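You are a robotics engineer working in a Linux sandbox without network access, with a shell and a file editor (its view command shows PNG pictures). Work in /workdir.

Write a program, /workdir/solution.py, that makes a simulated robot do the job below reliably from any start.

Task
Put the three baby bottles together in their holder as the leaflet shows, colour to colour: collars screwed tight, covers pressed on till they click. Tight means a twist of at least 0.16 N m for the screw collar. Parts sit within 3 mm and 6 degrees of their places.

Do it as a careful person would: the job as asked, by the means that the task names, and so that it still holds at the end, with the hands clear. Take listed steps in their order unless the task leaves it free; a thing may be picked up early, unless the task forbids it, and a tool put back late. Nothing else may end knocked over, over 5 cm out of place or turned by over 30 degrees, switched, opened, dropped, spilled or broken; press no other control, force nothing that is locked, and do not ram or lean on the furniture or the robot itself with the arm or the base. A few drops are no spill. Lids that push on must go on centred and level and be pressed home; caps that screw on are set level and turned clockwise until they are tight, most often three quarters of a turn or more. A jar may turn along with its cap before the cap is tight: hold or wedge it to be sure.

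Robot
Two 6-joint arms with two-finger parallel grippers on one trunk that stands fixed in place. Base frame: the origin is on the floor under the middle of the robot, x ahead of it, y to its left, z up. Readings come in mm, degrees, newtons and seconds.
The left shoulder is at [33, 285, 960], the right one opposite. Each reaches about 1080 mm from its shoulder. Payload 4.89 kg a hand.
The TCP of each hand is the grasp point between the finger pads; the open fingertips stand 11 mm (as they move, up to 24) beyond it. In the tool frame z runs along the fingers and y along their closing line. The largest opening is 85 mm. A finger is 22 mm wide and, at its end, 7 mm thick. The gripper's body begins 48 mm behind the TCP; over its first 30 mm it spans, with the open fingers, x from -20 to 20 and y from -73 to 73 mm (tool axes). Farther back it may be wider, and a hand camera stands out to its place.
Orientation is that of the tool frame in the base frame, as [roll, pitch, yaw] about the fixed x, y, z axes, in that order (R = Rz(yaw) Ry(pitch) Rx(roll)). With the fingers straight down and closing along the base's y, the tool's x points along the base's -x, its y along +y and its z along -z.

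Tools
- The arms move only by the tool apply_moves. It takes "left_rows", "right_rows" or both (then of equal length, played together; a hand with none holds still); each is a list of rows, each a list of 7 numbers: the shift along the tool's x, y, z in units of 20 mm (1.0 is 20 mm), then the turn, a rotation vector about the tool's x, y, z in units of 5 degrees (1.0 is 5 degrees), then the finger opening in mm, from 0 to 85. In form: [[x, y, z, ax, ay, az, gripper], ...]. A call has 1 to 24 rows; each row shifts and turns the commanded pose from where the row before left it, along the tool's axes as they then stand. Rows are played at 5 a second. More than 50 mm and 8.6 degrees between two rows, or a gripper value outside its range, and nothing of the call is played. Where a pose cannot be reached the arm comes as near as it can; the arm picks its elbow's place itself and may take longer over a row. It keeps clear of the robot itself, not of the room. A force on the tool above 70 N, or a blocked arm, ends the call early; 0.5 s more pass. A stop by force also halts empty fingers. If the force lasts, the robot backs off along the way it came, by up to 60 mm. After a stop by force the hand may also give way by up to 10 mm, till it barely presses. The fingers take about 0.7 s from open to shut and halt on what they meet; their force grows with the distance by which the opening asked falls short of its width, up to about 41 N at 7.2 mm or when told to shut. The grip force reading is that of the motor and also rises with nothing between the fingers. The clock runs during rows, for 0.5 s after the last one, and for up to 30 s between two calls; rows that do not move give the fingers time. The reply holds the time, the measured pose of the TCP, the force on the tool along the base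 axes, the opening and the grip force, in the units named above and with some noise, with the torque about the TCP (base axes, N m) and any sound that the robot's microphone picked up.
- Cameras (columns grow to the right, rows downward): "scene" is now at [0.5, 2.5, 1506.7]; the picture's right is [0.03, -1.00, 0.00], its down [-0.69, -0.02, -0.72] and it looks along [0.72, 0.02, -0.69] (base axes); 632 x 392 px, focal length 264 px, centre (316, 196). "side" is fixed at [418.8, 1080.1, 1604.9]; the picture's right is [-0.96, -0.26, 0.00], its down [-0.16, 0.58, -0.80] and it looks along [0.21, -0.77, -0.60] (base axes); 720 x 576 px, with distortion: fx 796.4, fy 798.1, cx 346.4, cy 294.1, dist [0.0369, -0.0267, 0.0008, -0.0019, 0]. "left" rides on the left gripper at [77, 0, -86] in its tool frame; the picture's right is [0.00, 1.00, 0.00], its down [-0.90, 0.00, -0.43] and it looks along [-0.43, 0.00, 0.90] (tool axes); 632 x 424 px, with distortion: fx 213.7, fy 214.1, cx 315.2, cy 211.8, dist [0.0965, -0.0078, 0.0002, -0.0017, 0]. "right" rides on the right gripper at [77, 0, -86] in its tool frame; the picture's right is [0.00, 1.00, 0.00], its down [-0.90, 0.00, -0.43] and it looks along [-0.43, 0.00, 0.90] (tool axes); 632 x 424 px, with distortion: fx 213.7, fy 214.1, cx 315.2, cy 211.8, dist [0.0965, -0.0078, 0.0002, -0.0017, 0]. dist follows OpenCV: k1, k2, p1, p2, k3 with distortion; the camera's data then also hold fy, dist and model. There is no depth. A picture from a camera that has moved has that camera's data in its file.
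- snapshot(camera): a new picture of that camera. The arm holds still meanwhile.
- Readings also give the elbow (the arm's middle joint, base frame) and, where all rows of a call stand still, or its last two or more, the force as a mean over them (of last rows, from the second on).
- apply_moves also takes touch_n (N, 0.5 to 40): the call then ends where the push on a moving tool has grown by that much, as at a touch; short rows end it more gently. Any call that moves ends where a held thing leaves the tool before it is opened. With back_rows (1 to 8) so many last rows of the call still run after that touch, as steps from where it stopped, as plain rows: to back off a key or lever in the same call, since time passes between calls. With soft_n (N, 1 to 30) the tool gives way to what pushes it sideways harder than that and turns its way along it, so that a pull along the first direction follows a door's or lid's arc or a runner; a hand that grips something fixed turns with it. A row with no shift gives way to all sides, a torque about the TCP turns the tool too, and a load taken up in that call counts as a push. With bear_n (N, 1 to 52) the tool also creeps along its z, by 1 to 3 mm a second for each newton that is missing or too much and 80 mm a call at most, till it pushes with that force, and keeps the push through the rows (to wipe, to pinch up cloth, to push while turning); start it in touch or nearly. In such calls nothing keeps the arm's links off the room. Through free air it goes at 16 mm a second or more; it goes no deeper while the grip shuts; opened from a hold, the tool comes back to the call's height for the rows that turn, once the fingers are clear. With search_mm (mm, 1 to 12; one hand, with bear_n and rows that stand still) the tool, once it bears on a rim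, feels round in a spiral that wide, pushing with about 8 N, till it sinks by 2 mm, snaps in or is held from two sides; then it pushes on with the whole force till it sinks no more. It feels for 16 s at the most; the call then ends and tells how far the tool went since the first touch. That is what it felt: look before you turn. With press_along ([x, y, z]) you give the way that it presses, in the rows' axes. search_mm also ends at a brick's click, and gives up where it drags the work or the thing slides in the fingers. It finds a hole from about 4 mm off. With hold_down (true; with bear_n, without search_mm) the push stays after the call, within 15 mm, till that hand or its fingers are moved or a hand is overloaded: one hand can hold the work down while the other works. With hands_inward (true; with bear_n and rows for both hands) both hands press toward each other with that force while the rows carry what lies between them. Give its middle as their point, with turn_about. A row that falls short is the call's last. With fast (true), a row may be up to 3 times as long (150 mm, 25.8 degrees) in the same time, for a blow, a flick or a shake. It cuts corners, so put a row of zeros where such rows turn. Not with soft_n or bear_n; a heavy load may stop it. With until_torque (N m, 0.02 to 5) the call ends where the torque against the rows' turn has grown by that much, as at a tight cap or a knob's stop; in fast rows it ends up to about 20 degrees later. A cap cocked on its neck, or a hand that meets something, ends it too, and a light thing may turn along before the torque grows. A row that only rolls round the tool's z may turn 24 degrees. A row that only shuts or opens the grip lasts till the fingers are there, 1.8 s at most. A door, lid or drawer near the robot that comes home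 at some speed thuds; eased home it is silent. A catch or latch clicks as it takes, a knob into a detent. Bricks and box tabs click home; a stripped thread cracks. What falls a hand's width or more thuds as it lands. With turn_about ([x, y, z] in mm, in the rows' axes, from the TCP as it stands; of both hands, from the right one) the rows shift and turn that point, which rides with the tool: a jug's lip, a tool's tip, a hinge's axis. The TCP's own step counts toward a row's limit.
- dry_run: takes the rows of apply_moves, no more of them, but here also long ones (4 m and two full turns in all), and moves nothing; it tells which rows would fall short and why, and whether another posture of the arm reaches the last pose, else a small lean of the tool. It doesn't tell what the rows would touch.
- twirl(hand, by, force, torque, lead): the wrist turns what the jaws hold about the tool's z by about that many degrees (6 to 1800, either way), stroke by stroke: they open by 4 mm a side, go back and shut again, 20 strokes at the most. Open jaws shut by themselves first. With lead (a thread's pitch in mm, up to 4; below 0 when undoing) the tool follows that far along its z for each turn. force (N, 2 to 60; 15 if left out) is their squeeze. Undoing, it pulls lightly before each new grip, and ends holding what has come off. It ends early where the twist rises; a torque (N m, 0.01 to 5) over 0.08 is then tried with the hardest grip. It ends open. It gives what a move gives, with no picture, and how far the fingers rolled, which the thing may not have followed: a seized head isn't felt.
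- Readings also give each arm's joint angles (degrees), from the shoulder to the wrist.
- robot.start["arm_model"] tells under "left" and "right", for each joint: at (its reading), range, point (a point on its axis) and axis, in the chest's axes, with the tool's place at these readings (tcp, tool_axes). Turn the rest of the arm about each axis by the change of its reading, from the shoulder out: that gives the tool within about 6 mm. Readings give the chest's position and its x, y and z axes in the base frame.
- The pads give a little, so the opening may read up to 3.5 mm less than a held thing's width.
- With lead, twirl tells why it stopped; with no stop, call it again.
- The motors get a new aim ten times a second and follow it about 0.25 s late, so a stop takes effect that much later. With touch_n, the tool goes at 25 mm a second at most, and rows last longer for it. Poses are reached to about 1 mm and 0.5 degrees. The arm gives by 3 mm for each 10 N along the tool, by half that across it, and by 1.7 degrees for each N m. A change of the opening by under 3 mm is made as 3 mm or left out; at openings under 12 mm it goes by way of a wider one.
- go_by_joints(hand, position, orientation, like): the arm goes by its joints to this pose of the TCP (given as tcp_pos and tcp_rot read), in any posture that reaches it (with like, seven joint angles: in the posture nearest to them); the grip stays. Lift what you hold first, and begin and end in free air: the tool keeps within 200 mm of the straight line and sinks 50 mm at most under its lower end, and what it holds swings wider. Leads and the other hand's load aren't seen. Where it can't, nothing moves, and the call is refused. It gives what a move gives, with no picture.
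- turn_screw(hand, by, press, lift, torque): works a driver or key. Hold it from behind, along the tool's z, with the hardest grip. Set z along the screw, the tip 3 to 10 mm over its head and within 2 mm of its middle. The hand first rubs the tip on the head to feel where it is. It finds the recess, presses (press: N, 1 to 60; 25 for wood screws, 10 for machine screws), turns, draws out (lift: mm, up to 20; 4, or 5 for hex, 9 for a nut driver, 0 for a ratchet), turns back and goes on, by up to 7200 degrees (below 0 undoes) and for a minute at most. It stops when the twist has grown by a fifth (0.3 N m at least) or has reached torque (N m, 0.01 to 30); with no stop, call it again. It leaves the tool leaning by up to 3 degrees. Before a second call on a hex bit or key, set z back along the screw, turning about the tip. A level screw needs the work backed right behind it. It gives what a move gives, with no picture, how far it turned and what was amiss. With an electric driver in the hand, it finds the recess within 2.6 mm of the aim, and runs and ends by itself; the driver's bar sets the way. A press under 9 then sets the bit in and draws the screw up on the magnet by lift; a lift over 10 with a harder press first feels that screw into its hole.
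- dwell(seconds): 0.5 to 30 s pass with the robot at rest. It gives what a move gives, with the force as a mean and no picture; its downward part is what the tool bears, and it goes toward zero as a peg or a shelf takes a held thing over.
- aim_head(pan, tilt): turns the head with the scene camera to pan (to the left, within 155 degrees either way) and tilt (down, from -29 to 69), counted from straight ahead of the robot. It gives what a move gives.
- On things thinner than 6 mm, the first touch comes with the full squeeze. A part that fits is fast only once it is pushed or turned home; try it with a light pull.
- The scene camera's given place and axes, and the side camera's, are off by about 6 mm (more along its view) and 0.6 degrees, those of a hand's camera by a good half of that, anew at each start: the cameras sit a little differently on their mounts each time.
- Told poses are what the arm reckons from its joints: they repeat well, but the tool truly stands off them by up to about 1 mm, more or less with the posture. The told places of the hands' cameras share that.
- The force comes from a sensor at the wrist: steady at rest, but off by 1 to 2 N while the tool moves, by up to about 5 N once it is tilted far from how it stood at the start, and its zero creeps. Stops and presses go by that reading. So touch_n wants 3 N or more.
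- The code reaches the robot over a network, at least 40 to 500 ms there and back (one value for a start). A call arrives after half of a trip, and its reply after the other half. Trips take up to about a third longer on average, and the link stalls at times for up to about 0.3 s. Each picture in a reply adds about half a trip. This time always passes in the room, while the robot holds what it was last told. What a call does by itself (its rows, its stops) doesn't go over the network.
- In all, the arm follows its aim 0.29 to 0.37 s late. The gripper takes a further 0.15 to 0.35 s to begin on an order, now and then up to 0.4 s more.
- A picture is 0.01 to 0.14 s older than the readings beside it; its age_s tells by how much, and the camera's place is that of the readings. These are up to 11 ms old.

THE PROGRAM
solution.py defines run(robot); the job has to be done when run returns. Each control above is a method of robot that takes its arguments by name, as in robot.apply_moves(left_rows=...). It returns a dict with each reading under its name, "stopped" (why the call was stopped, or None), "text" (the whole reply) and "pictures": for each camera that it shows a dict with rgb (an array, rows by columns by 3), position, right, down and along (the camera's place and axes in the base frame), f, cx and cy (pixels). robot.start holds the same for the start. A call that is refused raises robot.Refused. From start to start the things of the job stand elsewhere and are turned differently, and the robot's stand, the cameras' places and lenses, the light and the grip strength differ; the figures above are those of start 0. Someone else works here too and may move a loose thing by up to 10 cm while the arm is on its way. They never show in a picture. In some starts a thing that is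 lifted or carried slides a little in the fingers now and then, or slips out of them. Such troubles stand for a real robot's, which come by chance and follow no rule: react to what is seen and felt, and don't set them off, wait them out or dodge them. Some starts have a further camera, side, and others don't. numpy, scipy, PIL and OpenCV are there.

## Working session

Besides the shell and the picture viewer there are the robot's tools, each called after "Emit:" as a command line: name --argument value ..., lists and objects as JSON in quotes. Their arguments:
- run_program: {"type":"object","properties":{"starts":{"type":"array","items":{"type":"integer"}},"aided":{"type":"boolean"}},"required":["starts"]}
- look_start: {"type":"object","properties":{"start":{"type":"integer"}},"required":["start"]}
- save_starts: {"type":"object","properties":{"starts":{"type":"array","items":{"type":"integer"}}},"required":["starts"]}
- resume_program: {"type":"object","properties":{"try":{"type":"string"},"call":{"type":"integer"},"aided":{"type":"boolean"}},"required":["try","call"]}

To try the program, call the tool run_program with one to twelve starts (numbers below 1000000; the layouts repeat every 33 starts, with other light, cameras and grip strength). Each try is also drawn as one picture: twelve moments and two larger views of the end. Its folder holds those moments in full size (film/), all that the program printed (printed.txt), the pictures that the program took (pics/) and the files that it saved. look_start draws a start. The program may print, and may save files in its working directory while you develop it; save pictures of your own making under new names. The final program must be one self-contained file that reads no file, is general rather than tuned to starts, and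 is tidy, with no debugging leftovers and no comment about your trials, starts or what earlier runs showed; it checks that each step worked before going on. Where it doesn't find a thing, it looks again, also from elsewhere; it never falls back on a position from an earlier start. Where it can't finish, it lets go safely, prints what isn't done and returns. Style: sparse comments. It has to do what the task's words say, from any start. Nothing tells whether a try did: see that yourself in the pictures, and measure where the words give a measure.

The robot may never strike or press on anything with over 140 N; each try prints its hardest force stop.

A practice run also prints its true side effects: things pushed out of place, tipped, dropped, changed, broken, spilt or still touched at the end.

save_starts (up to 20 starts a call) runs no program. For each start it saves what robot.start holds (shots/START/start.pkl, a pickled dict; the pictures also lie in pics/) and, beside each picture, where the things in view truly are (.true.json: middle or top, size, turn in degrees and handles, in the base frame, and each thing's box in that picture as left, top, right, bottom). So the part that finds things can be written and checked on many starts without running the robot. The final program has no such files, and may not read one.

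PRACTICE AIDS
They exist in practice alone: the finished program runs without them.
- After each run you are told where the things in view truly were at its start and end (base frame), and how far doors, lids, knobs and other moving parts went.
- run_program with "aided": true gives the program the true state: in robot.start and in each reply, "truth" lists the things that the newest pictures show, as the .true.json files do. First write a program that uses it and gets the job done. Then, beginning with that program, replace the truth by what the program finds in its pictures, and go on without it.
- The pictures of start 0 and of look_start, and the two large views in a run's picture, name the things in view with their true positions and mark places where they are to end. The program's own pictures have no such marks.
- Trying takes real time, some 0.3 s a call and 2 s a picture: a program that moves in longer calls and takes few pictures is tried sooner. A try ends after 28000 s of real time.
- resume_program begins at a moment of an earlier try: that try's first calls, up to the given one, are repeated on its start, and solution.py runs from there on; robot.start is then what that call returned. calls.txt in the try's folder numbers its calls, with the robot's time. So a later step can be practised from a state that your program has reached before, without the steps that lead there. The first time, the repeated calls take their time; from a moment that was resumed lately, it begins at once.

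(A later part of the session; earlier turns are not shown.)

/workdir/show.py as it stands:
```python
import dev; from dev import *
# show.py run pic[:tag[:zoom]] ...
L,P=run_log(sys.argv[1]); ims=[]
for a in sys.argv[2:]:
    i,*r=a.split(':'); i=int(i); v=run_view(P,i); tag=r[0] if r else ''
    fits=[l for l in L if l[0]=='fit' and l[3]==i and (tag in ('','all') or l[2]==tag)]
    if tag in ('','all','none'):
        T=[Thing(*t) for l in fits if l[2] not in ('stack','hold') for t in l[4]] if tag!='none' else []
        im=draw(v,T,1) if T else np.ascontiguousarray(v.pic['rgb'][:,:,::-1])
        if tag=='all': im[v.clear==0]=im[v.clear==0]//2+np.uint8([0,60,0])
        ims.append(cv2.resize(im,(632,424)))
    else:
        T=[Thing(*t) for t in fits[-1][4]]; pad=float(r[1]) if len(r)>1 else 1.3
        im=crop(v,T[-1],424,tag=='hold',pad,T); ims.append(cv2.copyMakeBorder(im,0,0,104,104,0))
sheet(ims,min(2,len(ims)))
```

```bash
cd /workdir && cat parts/p9_job.py
```

```text
# ---------------------------------------------------------------- the job

# Poses of the right hand over the table (place, yaw, lean); the left hand takes their mirror images.
SURVEY = [((640, -315, 1030), 0, 0), ((690, -225, 1000), -70, 0), ((620, -185, 960), -10, 10), ((830, -285, 1040), 10, 10),
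          ((640, -425, 980), 70, 0), ((740, -315, 1030), 150, 0)]
TABLE_MIDDLE = np.array([0.0, 45.0, 0.0])
HELD = np.array([4.0, 1.0, 4.0, 0.3, 8.0, 0.3])
SLIDING = np.array([6.0, 6.0, 0.3, 0.05, 0.05, 3.0])
TEAT_SQUEEZE = 19.0
ATTEMPTS = 15


class Job:
    def __init__(self, robot):
        self.arms = [Arm(robot, hand) for hand in HANDS]
        self.scene = None
        self.fastened = set()

    # ---- getting about

    def obstacles(self, without=()):
        if self.scene is None:
            return Obstacles(np.full(Table.SIZE, 880, np.float32), np.zeros(Table.SIZE, np.float32))
        return self.scene.obstacles(without)

    def travel(self, arm, place, axes, alone=True):
        for other in self.arms:
            if alone and other is not arm:
                self.park(other)
        legs = route(arm.hand, (arm.place, arm.axes), (place, axes), self.obstacles([arm.part]), arm.carried())
        if legs is None:
            raise Mishap(f'the {arm.hand} arm has no clear way')
        for leg in legs:
            arm.follow(list(zip(*pose_at(arm.hand, leg)[:2])))

    def park(self, arm):
        if norm(arm.place - PARKED * MIRROR[arm.hand]) > 20:
            self.travel(arm, PARKED * MIRROR[arm.hand], facing_down(), alone=False)

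    # ---- looking

    def sweep(self):
        """Pictures of the whole table from the free hands."""
        views = []
        for arm in self.arms:
            if arm.hold is None:
                flip, own, arm.opening = MIRROR[arm.hand], [], 85.0
                for place, yaw, lean in SURVEY:
                    self.travel(arm, place * flip + TABLE_MIDDLE, facing_down(yaw * flip[1], lean))
                    own.append(arm.look())
                balance(own)
                views += own
        return views

    def look_around(self, spot):
        """Pictures of one spot from several sides."""
        obstacles, views = self.obstacles(), []
        free = sorted((arm for arm in self.arms if arm.hold is None), key=lambda arm: norm(arm.place - spot))
        arm, poses = max(((arm, viewpoints(arm, spot, obstacles)) for arm in free), key=lambda choice: len(choice[1]))
        arm.opening = 85.0
        for pose in poses:
            self.travel(arm, *pose)
            views.append(arm.look())
        return views

    def survey(self):
        views = self.sweep()
        table = Table(views)
        calibrate(find(views, RINGS + PARTS[-6:], table, thorough=False), views, table, (6, 4, 3, 2))
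        table = Table(views)
        things = find(views, RINGS + PARTS, table)
        if sum(thing.kind == 'ring' for thing in things) < 3:
            views += self.look_around(np.append(table.spots[table.ground == MAT].mean(0), 870))
            things = find(views, RINGS + PARTS, table)
        if sum(thing.kind == 'ring' for thing in things) < 3:
            raise Mishap('the holder was not found')
        calibrate(things, views, table, (3, 2, 2))
        self.scene = Scene(table, things)
        DBG.note('survey', self, len(things), [arm.camera.mount for arm in self.arms])  # DEV

    def hunt(self, views=()):
        """Looks all over the table for the parts whose place isn't known."""
        scene, views = self.scene, list(views) + self.sweep()
        spots = [np.append(scene.stacks['pink'][0].foot[:2] + [0, y], MAT + 20) for y in (0, -330, 330)]
        for closer in (False, True):
            if scene.missing:
                views += [view for spot in spots if closer for view in self.look_around(spot)]
                scene.loose += find(views, scene.missing, scene.table, scene.things, raised=25 * closer)
        DBG.note('search', self, 'hunt', scene.missing)  # DEV

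    def search(self, part):
        """Looks for a part that isn't where it was: round that place, on the stacks there, then everywhere."""
        scene, spot = self.scene, np.append(part.heart[:2], MAT + 30)
        scene.loose = [thing for thing in scene.loose if thing is not part]
        scene.unsure = [spot]
        views = self.look_around(spot)
        for colour, stack in scene.stacks.items():
            if norm((stack[0].foot - spot)[:2]) < 50 and self.sight_on_stack(views, part, colour):
                break
        else:
            area = np.clip(spot[:2] + [[-160], [160]], *WORK_AREA)
            found = find(views, [(part.kind, part.colour)], scene.table, scene.things, area, raised=10)
            scene.loose += found
            DBG.note('search', self, found)  # DEV
            if not found:
                self.hunt(views)
        scene.unsure = []

    def sight_on_stack(self, views, part, colour):
        """Whether the part is on that stack; it joins the stack if it belongs there and sits properly."""
        scene = self.scene
        seat, trials = scene.seat(part.kind, colour), []
        for lift in (0, 6, 12, 18):
            trials.append(Thing(part.kind, part.colour, seat.foot + UP * lift))
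            fit(trials[-1:], views, (5, 4, 3, 2), FREE, scene.things)
            if trials[-1].score > 0.8 * SURE[part.kind]:
                break
        best = max(trials, key=lambda trial: trial.score)
        DBG.fitted('placed', views[-1], seat, best)  # DEV
        if best.score < 0.55 * SURE[part.kind]:
            return False
        seated = norm(best.heart - seat.heart) < 4 and best.tilt < 7
        if seated and colour in scene.waiting_for(part.kind) and seat.colour == part.colour:
            scene.stacks[colour].append(seat)
        elif len(views) > 1:
            scene.loose.append(best)
        return seated or len(views) > 1

    def review(self, view, target):
        """Refines the target's place, and returns the loose parts near it that are no longer where they were."""
        scene, gone = self.scene, []
        for thing in scene.loose:
            if norm(thing.heart - target.heart) > 240:
                continue
            trial = thing.copy()
            others = [other for other in scene.things if other is not thing]
            fit([trial], [view], (4, 3, 2), STANDING / 2 if thing.tilt < 0.1 else np.array([2, 2, 0.7, 2, 2, 3]), others)
            DBG.fitted('review' if thing is not target else 'target', view, thing, trial)  # DEV
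            if trial.seen > 30 and trial.score < (0.5 if thing is target else 0.3) * SURE[thing.kind]:
                gone.append(thing)
            elif thing is target:
                thing.foot, thing.axis = trial.foot, trial.axis
        return gone

    def sight_hold(self, arm, view):
        """Measures how the part lies in the fingers."""
        part, trials = arm.load(), []
        for twist in (0, 0, -15, 15, -30, 30):
            trial = part.copy()
            trial.move(np.append(np.zeros(3), arm.axes[:, 1] * twist), arm.place + arm.axes[:, 2] * 14)
            if trials:
                slide([trial], [view], 10, tool=arm.axes)
            fit([trial], [view], (5, 3, 2, 1.5), HELD, tool=arm.axes)
            trials.append(trial)
            if trial.score > 0.8 * SURE[part.kind]:
                break
        best = max(trials, key=lambda trial: trial.score + 0.06 * (trial is trials[0]))
        DBG.fitted('hold', view, part, best, arm.axes)  # DEV
        arm.hold.foot, arm.hold.axis = arm.axes.T @ (best.foot - arm.place), arm.axes.T @ best.axis

    def sight_holder(self, view, colour, hiding=()):
        """Follows the holder's drift, and then that of one stack within its ring."""
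        scene = self.scene
        others, stack = scene.things + list(hiding), scene.stacks[colour]
        before = stack[-1].copy()  # DEV
        score = fit(scene.built, [view], (6, 4, 2), SLIDING, others)
        DBG.fitted('holder', view, before, stack[-1], group=scene.built)  # DEV
        if score < 0.25 and stack[0].seen > 30:
            self.find_holder()
            raise Mishap('the holder has been moved')
        before = stack[-1].copy()  # DEV
        fit(stack[1:] or stack, [view], (2.5, 1.5), STANDING * [0.2, 0.2, 1, 1, 1, 1], others)
        DBG.fitted('stack', view, before, stack[-1], group=stack)  # DEV

    def find_holder(self):
        scene = self.scene
        middle = scene.stacks['pink'][0].foot
        scene.unsure = [middle]
        views = self.look_around(middle + UP * 30)
        scene.unsure = []
        rings = find(views, RINGS, scene.table, scene.loose, np.clip(middle[:2] + [[-230], [230]], *WORK_AREA), thorough=False)
        if len(rings) > 1:
            new, old = (np.array([ring.foot for ring in row]) for row in (rings, [scene.stacks[r.colour][0] for r in rings]))
            yaw = np.degrees(np.angle(complex(*(new[0] - new[1])[:2]) / complex(*(old[0] - old[1])[:2])))
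            for thing in scene.built:
                thing.move(np.append((new - old).mean(0) * [1, 1, 0], UP * yaw), old.mean(0))
        fit(scene.built, views, (6, 4, 2), SLIDING, scene.things)

    # ---- taking and putting

    def grasp(self, thing, pick):
        """Comes down from above and shuts the fingers on the thing; tells whether they hold it."""
        arm, hold = pick.arm, pick.hold
        place, axes = hold.pose_near(thing, pick.axes)
        arm.reach(place + way_out(axes) * (pick.rise - 10), axes)
        arm.feel(place, axes, 5)
        DBG.note('at part', self, arm.place - place, arm.stopped)  # DEV
        if norm(arm.place - place) < 4:
            arm.grip(TEAT_SQUEEZE if thing.kind == 'teat' else 0.0)
            DBG.note('gripped', self, arm.width, arm.force)  # DEV
            if max(arm.opening + 1.2, 0.85 * hold.width - 4) < arm.width < hold.width + 4:
                return True
            arm.grip(pick.opening)
        arm.rise(pick.rise, way_out(axes))
        return False

    def take(self, part, pick):
        arm, hold = pick.arm, pick.hold
        arm.opening = pick.opening
        self.travel(arm, pick.above, pick.axes)
        gone = self.review(arm.look(), part)
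        for thing in gone:
            self.search(thing)
        if gone:
            raise Mishap(f'a {gone[0].kind} has been moved')
        if not self.grasp(part, pick):
            self.search(part)
            raise Mishap(f'the fingers missed the {part.kind}')
        self.scene.loose.remove(part)
        arm.hold, arm.part = hold, part
        hold.foot = arm.axes.T @ (part.foot - arm.place) * [1, 0, 1]
        arm.rise(pick.rise, way_out(arm.axes))

    def let_go(self, arm, height):
        part, width = arm.load(), arm.hold.width
        arm.hold = None
        arm.grip(width + 12)
        arm.rise(height)
        arm.part = None
        return part

    def hover(self, arm, goal, colour=None):
        """Brings the held part right over goal(); returns the tool's pose with the part down there."""
        for _ in range(4):
            thing, obstacles, rise = goal()
            put = Stop(arm, arm.hold, thing, obstacles, (12,), rise)
            if put.cost == np.inf:
                break
            self.travel(arm, put.above, put.axes)
            view = arm.look()
            self.sight_hold(arm, view)
            if colour:
                self.sight_holder(view, colour, [arm.load()])
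            place, axes = arm.hold.pose_near(goal()[0], arm.axes)
            if norm(place - put.place) < 6 and norm(turn_of(axes @ put.axes.T)) < 5:
                arm.reach(place + UP * (rise - 8), axes)
                return place, axes
        raise Mishap(f'the {arm.part.kind} lies badly in the fingers')

    def insert(self, arm, colour):
        scene, kind = self.scene, arm.part.kind
        for _ in range(3):
            place, axes = self.hover(arm, lambda: scene.goal(kind, colour, arm.part), colour)
            arm.feel(place - UP * 5, axes, 5, slow=20 if kind == 'teat' else 11)
            DBG.note('lowered', self, arm.place - place, arm.stopped, arm.force, arm.width)  # DEV
            if kind == 'teat' and arm.place[2] - place[2] < 17:
                # The flattened teat is tight on the vent's knob: let it spring back, and push its flange down.
                arm.feel(place, axes, 12, slow=20)
                DBG.note('pushed', self, arm.place - place, arm.stopped, arm.force, arm.width)  # DEV
                arm.grip(30)
                arm.feel(place - UP * 5, axes, 5, slow=20)
                DBG.note('caged', self, arm.place - place, arm.stopped, arm.force, arm.width)  # DEV
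                break
            if arm.place[2] - place[2] < 3:
                break
            arm.rise(place[2] + HOVER[kind] - arm.place[2])
        else:
            raise Mishap(f'the {kind} would not go into place')
        part = self.let_go(arm, HOVER[kind] + 10)
        view = arm.look()
        self.sight_holder(view, colour, [scene.seat(kind, colour)])
        if self.sight_on_stack([view], part, colour):
            self.sight_holder(view, colour)
        else:
            self.search(part)

    def lay_down(self, arm, goal):
        place, axes = self.hover(arm, lambda: goal)
        arm.feel(place - UP * 4, axes, 4, slow=10)
        DBG.note('laid', self, arm.place - place, arm.stopped, arm.force, arm.width)  # DEV
        self.search(self.let_go(arm, LOOK_RISE))

    def install(self, kind):
        """Puts one part of that kind onto its stack, or lays one down so that it can be."""
        scene = self.scene
        fitting = {part: [c for c in scene.waiting_for(kind) if colour_of(kind, c) == part.colour]
                   for part in sorted(scene.loose, key=lambda part: -part.tilt) if part.kind == kind}
        seats = {part: {c: scene.goal(kind, c, part) for c in colours} for part, colours in fitting.items() if colours}
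        if not seats:
            return self.hunt()
        for part, goals in seats.items():
            for _, pick, put in plans(self.arms, part, scene.around(part), goals.values(), True)[:1]:
                DBG.note('plan', self, part, pick.arm.hand, pick.hold.slant, pick.cost, put.cost)  # DEV
                self.take(part, pick)
                return self.insert(pick.arm, next(colour for colour, goal in goals.items() if goal[0] is put.thing))
            way = scene.detour(self.arms, part, goals.values())
            if way:
                _, pick, put = way
                DBG.note('plan aside', self, part, pick.arm.hand, pick.hold.slant, pick.cost, put.cost, put.thing)  # DEV
                self.take(part, pick)
                return self.lay_down(pick.arm, (put.thing, put.obstacles, put.rise))
        self.search(part)
        raise Mishap(f'the fingers cannot get at the {kind}')

    def bring_holder_near(self):
        """Draws the holder toward the robot if a ring is too far away for screwing."""
        scene = self.scene
        shift = scene.holder_shift()
        if norm(shift) == 0:
            return
        ring = scene.stacks['pink'][0]
        pick = min((Stop(arm, Hold('ring', *GRIPS['ring'][0], slant), ring, scene.obstacles([ring]), (20,), LOOK_RISE)
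                    for arm in self.arms for slant in (0, -15, 15)), key=lambda stop: stop.cost)
        if pick.cost == np.inf:
            return
        arm, arm.opening = pick.arm, pick.opening
        DBG.note('drag', self, shift, arm.hand, pick.cost)  # DEV
        self.travel(arm, pick.above, pick.axes)
        self.sight_holder(arm.look(), 'pink')
        if not self.grasp(ring, pick):
            raise Mishap('the fingers missed the holder')
        before = arm.place
        arm.feel(arm.place + shift, arm.axes, 10)
        for thing in scene.built:
            thing.foot = thing.foot + (arm.place - before) * [1, 1, 0]
        arm.grip(pick.opening)
        arm.rise(LOOK_RISE)
        self.find_holder()

    # ---- screwing and pressing

    def upright_over(self, top, height, width, rolls):
        """Brings the arm that reaches it best over the top of a stack, fingers down, at one of these wrist rolls."""
        obstacles, choices = self.obstacles(self.scene.stacks[top.colour]), []
        place = top.foot + UP * (height + finger_reach(width))
        for arm in self.arms:
            base = facing_down()
            roll = joints_for(arm.hand, place, base)[5]
            axes = np.array([base @ turn(UP * (r - roll * MIRROR[arm.hand][1])) for r in rolls])
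            cost = appraise(arm, np.tile(place, (len(axes), 1)), axes, obstacles, hand_points(width + 12, width), 20)
            choices.append((cost.min() - 3 * (norm(arm.place - place) < 200), arm, axes[cost.argmin()]))
        cost, arm, axes = min(choices, key=lambda choice: choice[0])
        if cost == np.inf:
            raise Mishap(f'the {top.colour} {top.kind} is out of reach')
        return arm, place, axes

    def screw(self, colour):
        collar = self.scene.stacks[colour][-1]
        arm, _, start = self.upright_over(collar, 15, 45, [-160])
        arm.opening = 60.0
        self.travel(arm, collar.foot + UP * (15 + finger_reach(45) + 45), start)
        self.sight_holder(arm.look(), colour)
        for stroke in range(4):
            place = collar.foot + UP * (15 + finger_reach(45))
            arm.reach(np.append(place[:2], arm.place[2]), start)
            arm.feel(place, start, 5)
            arm.grip(0)
            DBG.note('on step', self, arm.place - place, arm.width, arm.force, arm.moment)  # DEV
            slack = arm.moment[2]
            press, step, count = (14, 14, 23) if stroke == 0 else (35, 10, 24)
            arm.bear(press)
            DBG.note('bearing', self, arm.place - place, arm.width, arm.force, arm.moment)  # DEV
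            arm.play([(arm.place, arm.axes @ turn(UP * step * k)) for k in range(1, count + 1)], bear_n=press, until_torque=0.28)
            DBG.note('turned', self, arm.place - place, arm.stopped, arm.force, arm.moment, arm.joints[5])  # DEV
            twist = abs(arm.moment[2] - slack)
            stopped = arm.stopped
            collar.foot[2] = max(collar.foot[2] - 3, HOME['collar'])
            arm.grip(60)
            arm.rise(12)
            if stopped or twist > 0.22:
                break
            back = joints_for(arm.hand, arm.place, start)
            arm.follow(list(zip(*pose_at(arm.hand, np.linspace(arm.joints, back, 17)[1:])[:2])))
        arm.rise(30)
        collar.foot[2] = HOME['collar']
        self.fastened.add(collar)

    def press(self, colour):
        cover = self.scene.stacks[colour][-1]
        arm, place, axes = self.upright_over(cover, cover.shape.top, 0, range(-150, 151, 30))
        arm.opening = 0.0
        self.travel(arm, place + UP * 20, axes)
        arm.reach(place + UP * 15, axes)
        arm.feel(place - UP * 6, axes, 6, slow=12)
        DBG.note('on cover', self, arm.place - place, arm.stopped, arm.force)  # DEV
        for force in (34, 44):
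            arm.bear(force, 5)
            DBG.note('pressed', self, arm.place - place, arm.force, 'snap' in arm.text)  # DEV
            if 'snap' in arm.text:
                break
        arm.rise(30)
        cover.foot[2] = HOME['cover']
        self.fastened.add(cover)

    # ---- the whole

    def free_hand(self, arm):
        """Lays down what the hand still holds, or finds what it has lost."""
        if arm.hold is not None:
            part, obstacles = arm.load(), self.obstacles([arm.part])
            for tilt in LAID_AT[part.kind] + (part.tilt,):
                goals = [(Stop(arm, arm.hold, *goal[:2], (12,), goal[2]).cost, goal) for goal in self.scene.lay_downs(part, obstacles, tilt)]
                cost, goal = min(goals, key=lambda choice: choice[0], default=(np.inf, None))
                if cost < np.inf:
                    return self.lay_down(arm, goal)
        elif arm.part is not None:
            part, arm.part = arm.part, None
            self.search(part)

    def next_step(self, kind):
        for arm in self.arms:
            if arm.part is not None:
                return lambda: self.free_hand(arm)
        fasten = dict(collar=self.screw, cover=self.press).get(kind)
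        for colour, stack in self.scene.stacks.items():
            if fasten and stack[-1].kind == kind and stack[-1] not in self.fastened:
                return lambda: fasten(colour)
        if self.scene.waiting_for(kind):
            return lambda: self.install(kind)
        return None

    def attempt(self, step):
        try:
            step()
        except Mishap as mishap:
            print(f'Note: {mishap}.')
            DBG.say('MISHAP', str(mishap))  # DEV

    def work(self):
        if not DBG.resume(self):  # DEV
         self.survey()
         self.attempt(self.bring_holder_near)
        for kind in ORDER:
            for _ in range(ATTEMPTS):
                step = self.next_step(kind)
                if step is None:
                    break
                DBG.checkpoint(self, not any(arm.part for arm in self.arms))  # DEV
                self.attempt(step)
        for arm in self.arms:
            self.park(arm)


def run(robot):
    job = Job(robot)
    DBG.begin(job)  # DEV
    try:
        job.work()
    finally:
        DBG.end()  # DEV
```

```bash
cd /workdir && ls runs | tail -8 && ls runs/019_start10 runs/019_start10/film | head -60 && grep -v " stack \| holder \|CHECK" runs/019*/trace.txt | cut -c1-170 | head -90
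```

```text
014_start10
015_start10
016_start10
017_start0
017_start1
017_start2
018_start10
019_start10
runs/019_start10:
calls.txt
film
film.png
log.pkl
pics
points.pkl
printed.txt
solution.py
trace.txt

runs/019_start10/film:
00_283s.png
01_314s.png
02_349s.png
03_389s.png
04_435s.png
05_486s.png
06_512s.png
07_574s.png
08_639s.png
09_711s.png
10_790s.png
11_864s.png
 317.0 c161 plan <beige teat [ 697.3 -419.1  764. ] t14 s0.00> right 0 0.97 0.10
 321.1 c163    p0 target beige teat s1.04/80 d [-0.1  0.5  0.2] a0.7 err [ 0.1 -0.6  0.2] tilt 14/14
 328.5 c167 at part [-0.08  0.37  0.49] None
 330.6 c168 gripped 21.60 [ 0.6 -1.   0.4]
 336.2 c171    p1 hold beige teat s0.84/70 d [ 0.1 -0.5  1.2] a1.2 err [ 1.  -1.7 -0.6] tilt 1/0
 342.8 c175 lowered [-0.   0.2 11.5] stop11 touch [ 0.1 -0.1  1.4] 21.60
 345.9 c176 pushed [ 0.58  0.3  -0.19] None [-0.2 -0.6  0. ] 28.40
 349.1 c178 caged [-0.3 -0.2 -3.4] None [ 0.7 -0.5  3.2] 30.40
 352.2 c181    p2 placed beige teat s1.07/96 d [-0.9  1.2  2.6] a0.9 err [-0.4 -0.6  2.4] tilt 1/0
 352.2 c181 plan <beige teat [ 874.8 -254.3  767. ] t2 s0.00> right 0 0.19 0.57
 356.7 c184    p3 target beige teat s0.99/82 d [-0.4  0.1  0.3] a0.6 err [ 0.4 -1.3 -0.7] tilt 1/0
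 364.0 c188 at part [ 0.28 -0.06  0.25] None
 366.4 c189 gripped 21.60 [ 0.1 -0.9 -0.1]
 374.7 c194    p4 hold beige teat s0.82/68 d [-1.  -0.5 -0.1] a0.4 err [ 1.3 -1.  -1.1] tilt 0/1
 381.3 c198 lowered [ 0.1  0.3 12.3] stop11 touch [ 0.8 -0.1  2.9] 21.60
 384.6 c199 pushed [-0.36 -0.21 -0.9 ] None [0.8 0.  0. ] 28.40
 387.7 c201 caged [ 0.3 -0.1 -1.6] stop4 touch  [-0.4 -0.5 -0.2] 30.40
 390.8 c204    p5 placed beige teat s1.05/95 d [-1.7  0.8  3.7] a0.9 err [-1.1 -0.7  3.5] tilt 1/0
 407.8 c213    p9 placed beige teat s0.95/321 d [-0.7  0.4  0.6] a0.3 err [ 0.  -1.2  0.4] tilt 0/0
 407.8 c213 plan <green collar [ 543.2 -325.2  755.4] t14 s0.00> right 0 1.43 0.16
 412.3 c215    p10 target green collar s0.67/184 d [ 0.5  0.4 -0.1] a0.7 err [ 0.7 -0.8  0.2] tilt 13/14
 419.6 c219 at part [-0.21 -0.74  0.88] None
 421.7 c220 gripped 49.60 [-0.2 -0.5  2. ]
 429.9 c224    p11 hold green collar s0.74/224 d [-0.8 -0.2 -1.4] a1.5 err [ 0.9 -1.1  0.8] tilt 2/2
 438.5 c228 lowered [-0.39  0.58  0.82] stop17 touch [ 1.  -0.4  1.2] 49.20
 441.7 c231    p12 placed green collar s0.76/149 d [ 0.2  0.2 -0.3] a0.4 err [ 0.8 -1.4 -0.5] tilt 0/0
 458.8 c239 on step [-0.21 -0.54 -0.05] 44.80 [ 0.5 -0.3 -0.2] [0.04 0.08 0.01]
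 460.1 c240 bearing [ 0.59 -0.04 -0.35] 44.80 [-1.1 -0.6 14.6] [-0.13  0.18  0.01]
 465.4 c241 turned [ 0.8 -0.6 -2.9] None [ 0.  -0.6 13.7] [-0.04  0.02  0.04] 162.02
 479.2 c249 on step [ 0.39 -0.04  0.65] 44.80 [0.4 0.  2.9] [-0.01  0.1   0.  ]
 480.5 c250 bearing [0.79 0.66 0.15] 44.80 [-1.6 -1.6 30.1] [-0.07  0.2  -0.02]
 486.0 c251    TEXT stop23 the torque grew by the amount asked; the commanded pose is now the measured one
 486.0 c251 turned [ 2.6 -0.1 -2.2] stop23 the torque grew by the amount asked; the commanded pose is now the measured one [0.8 0.  2.7] [ 0.01  0.2  -0.03] 62.19
 490.2 c254 plan <pink collar [ 593.1 -172.2  757.8] t0 s0.00> right 0 2.25 0.13
 496.4 c258    p14 target pink collar s0.79/170 d [0.7 0.4 0. ] a0.0 err [ 0.8 -0.8 -0.2] tilt 0/0
 503.7 c262 at part [-0.53 -0.14  0.06] None
 505.9 c263 gripped 48.80 [1.  0.1 0.8]
 511.9 c267    p15 hold pink collar s0.78/220 d [ 0.4 -0.3 -1.3] a0.1 err [-0.  -1.1  1.4] tilt 0/0
 519.6 c271 lowered [-0.5 -0.2  1.9] stop16 touch [ 0.6 -0.4  0.7] 48.80
 522.8 c274    p16 placed pink collar s0.86/150 d [-0.5  0.   1.2] a0.5 err [ 0.7 -1.1  1. ] tilt 1/0
 537.3 c281 on step [ 0.26 -0.27  0.43] 44.80 [ 0.1 -0.2  0.9] [0.01 0.03 0.03]
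 538.6 c282 bearing [0.86 0.13 0.13] 44.80 [-1.  -1.1 13.6] [-0.08  0.1   0.04]
 543.9 c283 turned [ 1.  -0.6 -2.6] None [ 1.2 -1.  11.9] [-0.04 -0.01  0.04] 161.56
 556.2 c290 on step [ 0.06 -0.17  0.63] 44.40 [ 0.5 -0.3  0.3] [0.04 0.08 0.  ]
 557.5 c291 bearing [ 1.06  0.43 -0.17] 44.40 [-1.5 -2.8 28.9] [-0.02  0.09 -0.01]
 563.0 c292    TEXT stop24 the torque grew by the amount asked; the commanded pose is now the measured one
 563.0 c292 turned [ 2.7 -0.4 -2.5] stop24 the torque grew by the amount asked; the commanded pose is now the measured one [-0.8 -2.   2.9] [ 0.04  0.15 -0.03] 65.18
 567.3 c295 plan <yellow collar [ 625.1 -302.4  757.7] t0 s0.00> right 0 2.20 0.49
 572.3 c298    p18 target yellow collar s0.74/172 d [-0.  -0.2 -0. ] a0.0 err [ 0.  -1.6 -0.3] tilt 0/0
 579.6 c302 at part [-0.84 -0.03 -0.14] None
 581.7 c303 gripped 49.20 [ 0.3 -0.6  0. ]
 588.8 c307    p19 hold yellow collar s0.80/214 d [ 0.2 -0.1 -0.9] a0.5 err [ 1.  -1.4  0.5] tilt 0/0
 596.6 c311 lowered [0.5  0.18 1.47] stop17 touch [ 0.1 -0.9  0.4] 48.80
 599.9 c314    p20 placed yellow collar s0.70/152 d [ 0.1 -0.   0.6] a1.9 err [ 0.  -1.1  0.4] tilt 2/0
 617.7 c322 on step [-0.02  0.52 -0.28] 44.80 [ 0.3 -0.2  0.3] [-0.02  0.02  0.01]
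 619.0 c323 bearing [ 0.68  0.82 -0.08] 44.80 [-1.6 -1.5 15. ] [-0.12  0.05  0.02]
 624.4 c324 turned [ 1.2  0.6 -3.1] None [-1.3 -2.3 12.8] [0.01 0.   0.04] 161.85
 637.8 c332 on step [ 0.18 -0.08  0.12] 44.00 [ 0.7 -0.2  0.4] [0.   0.11 0.  ]
 639.1 c333 bearing [ 0.98  0.72 -0.58] 44.00 [-2.8 -2.8 30.4] [ 0.11  0.12 -0.03]
 644.4 c334    TEXT stop23 the torque grew by the amount asked; the commanded pose is now the measured one
 644.4 c334 turned [ 2.2  0.2 -2.1] stop23 the torque grew by the amount asked; the commanded pose is now the measured one [-1.7 -1.3  3.2] [ 0.04  0.05 -0.04] 57.87
 648.4 c337 plan <yellow cover [673.4 445.1 769.2] t16 s0.00> left 0 1.37 0.59
 658.1 c341    p22 target yellow cover s0.69/114 d [-0.1  0.   0.1] a0.4 err [0.3 0.1 0.4] tilt 16/16
 665.4 c345 at part [ 0.18 -0.75 -0.43] None
 667.4 c346 gripped 47.60 [ 0.4  0.5 -0.2]
 674.4 c350    p23 hold yellow cover s0.51/116 d [-1.7  0.3  0.5] a0.2 err [ 1.  -1.9 -0. ] tilt 0/1
 682.3 c354 lowered [ 0.24 -0.29 -0.94] stop16 touch [-0.2  0.6  0.1] 49.60
 685.5 c357    p24 placed yellow cover s0.65/120 d [0.1 2.  0.4] a3.5 err [0.8 1.7 0.4] tilt 4/0
 694.0 c362 on cover [-0.   -0.55 -0.58] stop10 touch [-0.2  0.3  0.9]
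 695.7 c363    TEXT heard: snap
 695.7 c363 pressed [ 1.2 -0.9 -2.5] [-2.4  1.  34. ] True
 697.2 c364 MISHAP the left arm was held up
 704.8 c369 on cover [ 0.7 -0.  -2. ] stop11 touch [-0.6  1.2  0.9]
 706.5 c370 pressed [ 1.6 -0.5 -2.5] [-2.2  1.7 33.6] False
 708.3 c371 pressed [ 1.7 -0.3 -2.6] [-2.7  1.7 43.4] False
 709.8 c372 MISHAP the left arm was held up
 715.1 c375 on cover [ 0.2  0.1 -1.8] stop11 touch [-0.3  0.8  0.5]
 716.9 c376 pressed [ 1.6 -0.6 -2.5] [-2.6  1.  33. ] False
 718.6 c377 pressed [ 1.4 -0.7 -2.7] [-2.9  1.4 43.2] False
 720.1 c378 MISHAP the left arm was held up
 727.8 c383 on cover [ 0.6 -0.2 -1.9] stop11 touch [-0.3  0.6  0.8]
 729.5 c384 pressed [ 1.4 -0.7 -2.5] [-3.1  1.6 33.3] False
 731.2 c385 pressed [ 1.6 -0.9 -2.7] [-3.5  1.9 45.4] False
 732.7 c386 MISHAP the left arm was held up
 740.3 c391 on cover [ 0.1  0.1 -2. ] stop11 touch [-0.2  1.1  1. ]
 742.1 c392 pressed [ 0.9 -0.2 -2.5] [-2.4  1.7 33.9] False
 743.8 c393 pressed [ 0.8 -0.4 -2.7] [-2.7  2.1 43.5] False
 745.3 c394 MISHAP the left arm was held up
 752.6 c399 on cover [ 0.3 -0.1 -2. ] stop10 touch [0.2 0.7 0.9]
 754.4 c400 pressed [ 1.8 -1.  -2.6] [-3.   1.9 32.7] False
```

```bash
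cd /workdir; cat runs/019*/printed.txt | tail -30
```

```text
Note: the left arm was held up.
Note: the left arm was held up.
Note: the left arm was held up.
Note: the left arm was held up.
Note: the left arm was held up.
Note: the left arm was held up.
Note: the left arm was held up.
Note: the left arm was held up.
Note: the left arm was held up.
Note: the left arm was held up.
Note: the left arm was held up.
Note: the left arm was held up.
Note: the left arm was held up.
Note: the left arm was held up.
```

```bash
cd /workdir && python show.py 019 1:none 2:none 4:none 5:none 9:none 15:none
```

```text
(no output)
```

View /workdir/v/a.png

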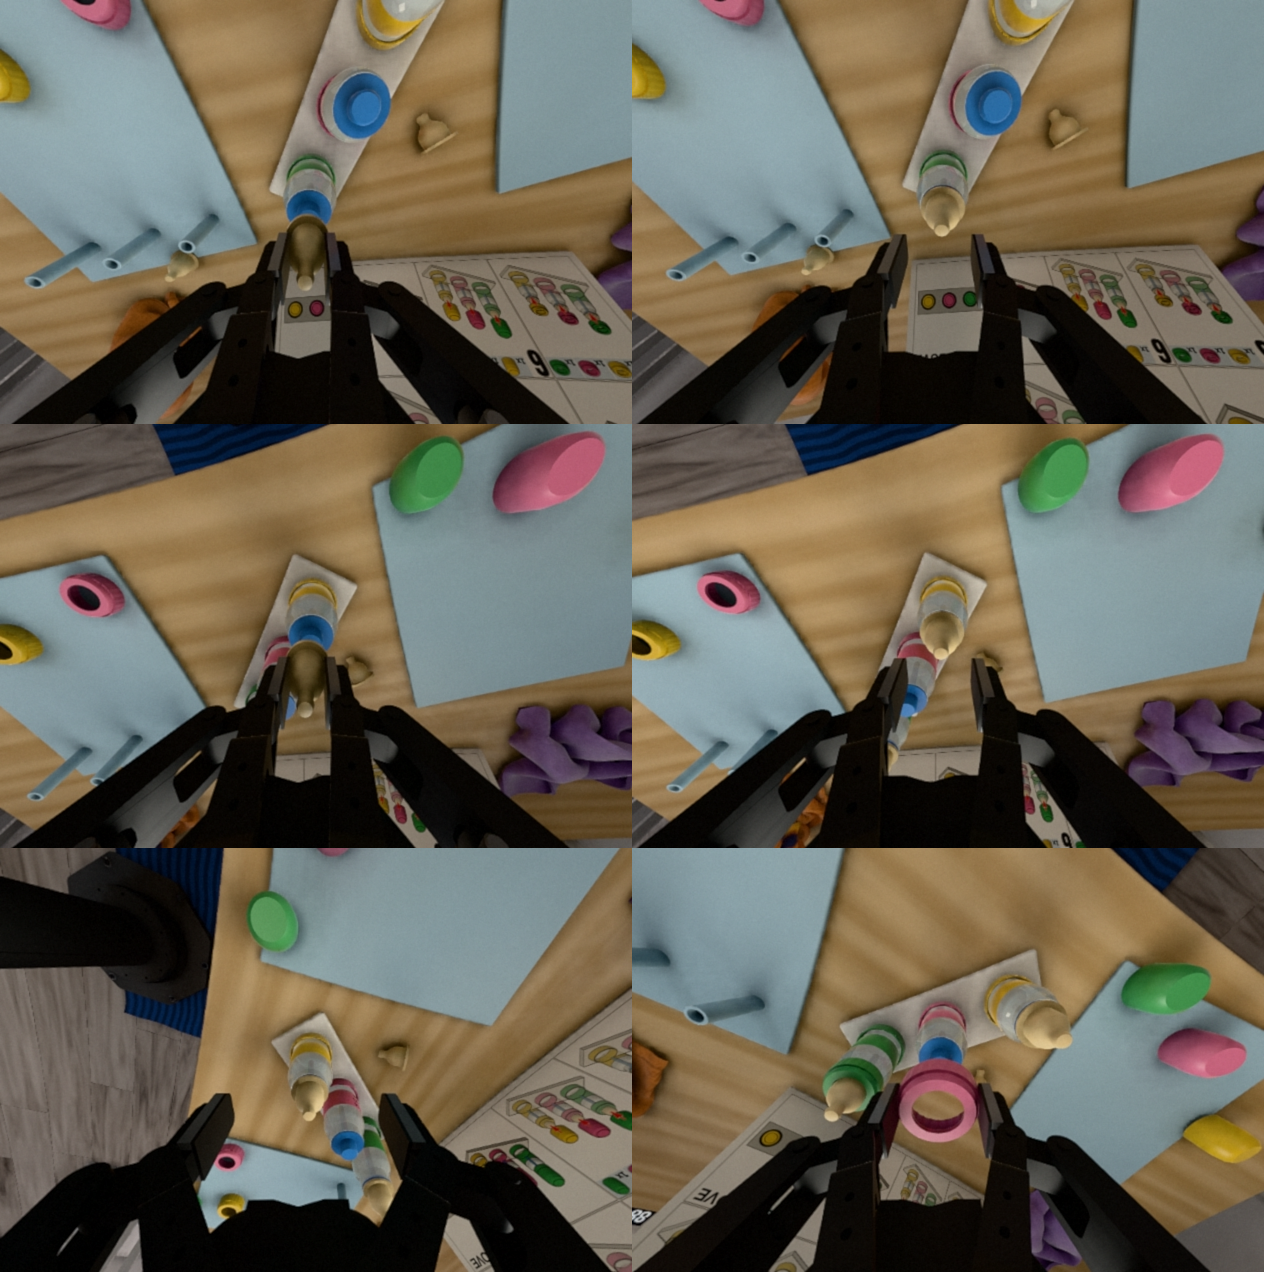

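```bash
cd /workdir && grep -v " stack \| holder " runs/018*/trace.txt | cut -c1-170 | sed -n '/beige/,$p' | head -30; ls runs/019_start10/film; cat runs/019*/calls.txt | sed -n '150,165p' | cut -c1-200
```

```text
 282.9 c140 plan <beige teat [ 692.4 -133.2  766.5] t24 s0.00> right 0 1.97 0.12
 285.9 c142    p0 target beige teat s1.05/94 d [0.  0.1 0.4] a2.1 err [ 0.5 -1.2  1. ] tilt 22/25
 293.3 c146 at part [ 0.06  0.18 -0.36] None
 295.8 c147 gripped 21.60 [-0.1 -1.3  0.5]
 301.3 c151    p1 hold beige teat s0.82/66 d [-0.7  0.3  1.1] a1.8 err [ 0.9 -1.4 -1.1] tilt 2/2
 307.3 c155 lowered [ 0.  -0.1  9.9] stop8 touch  [ 0.4 -0.1  0. ] 27.60
 310.1 c156 pushed [ 0.51  0.33 -1.15] None [ 0.4 -0.2  2.5] 28.10
 312.9 c158 caged [ 0.   0.6 -2.6] None [0.9 0.  2.8] 30.00
 316.2 c161    p2 placed beige teat s1.09/86 d [0.1 0.9 1.9] a0.8 err [ 0.6 -0.5  1.6] tilt 1/0
 316.2 c161 CHECKPOINT
 316.2 c161 plan <beige teat [ 697.3 -419.1  764. ] t14 s0.00> right 0 0.97 0.09
 320.6 c163    p3 target beige teat s1.06/80 d [-0.1  0.6  0.1] a0.9 err [ 0.1 -0.5  0.2] tilt 14/14
 327.9 c167 at part [-0.48  0.26  0.89] None
 329.9 c168 gripped 21.60 [0.8 0.1 0.3]
 332.1 c169    TEXT stop7 the held thing left the tool; the commanded pose is now the measured one
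 333.7 c170 END real 28.49 cpu 2.40
00_283s.png
01_314s.png
02_349s.png
03_389s.png
04_435s.png
05_486s.png
06_512s.png
07_574s.png
08_639s.png
09_711s.png
10_790s.png
11_864s.png
150 301.3 s apply_moves
151 301.4 s snapshot
152 302.8 s apply_moves
153 303.9 s apply_moves
154 305.0 s apply_moves
155 307.2 s apply_moves
156 309.7 s apply_moves
157 312.3 s apply_moves
158 313.6 s apply_moves
159 314.9 s apply_moves
160 316.9 s apply_moves
161 317.0 s snapshot
162 321.1 s apply_moves
163 321.2 s snapshot
164 322.5 s apply_moves
165 323.6 s apply_moves
```

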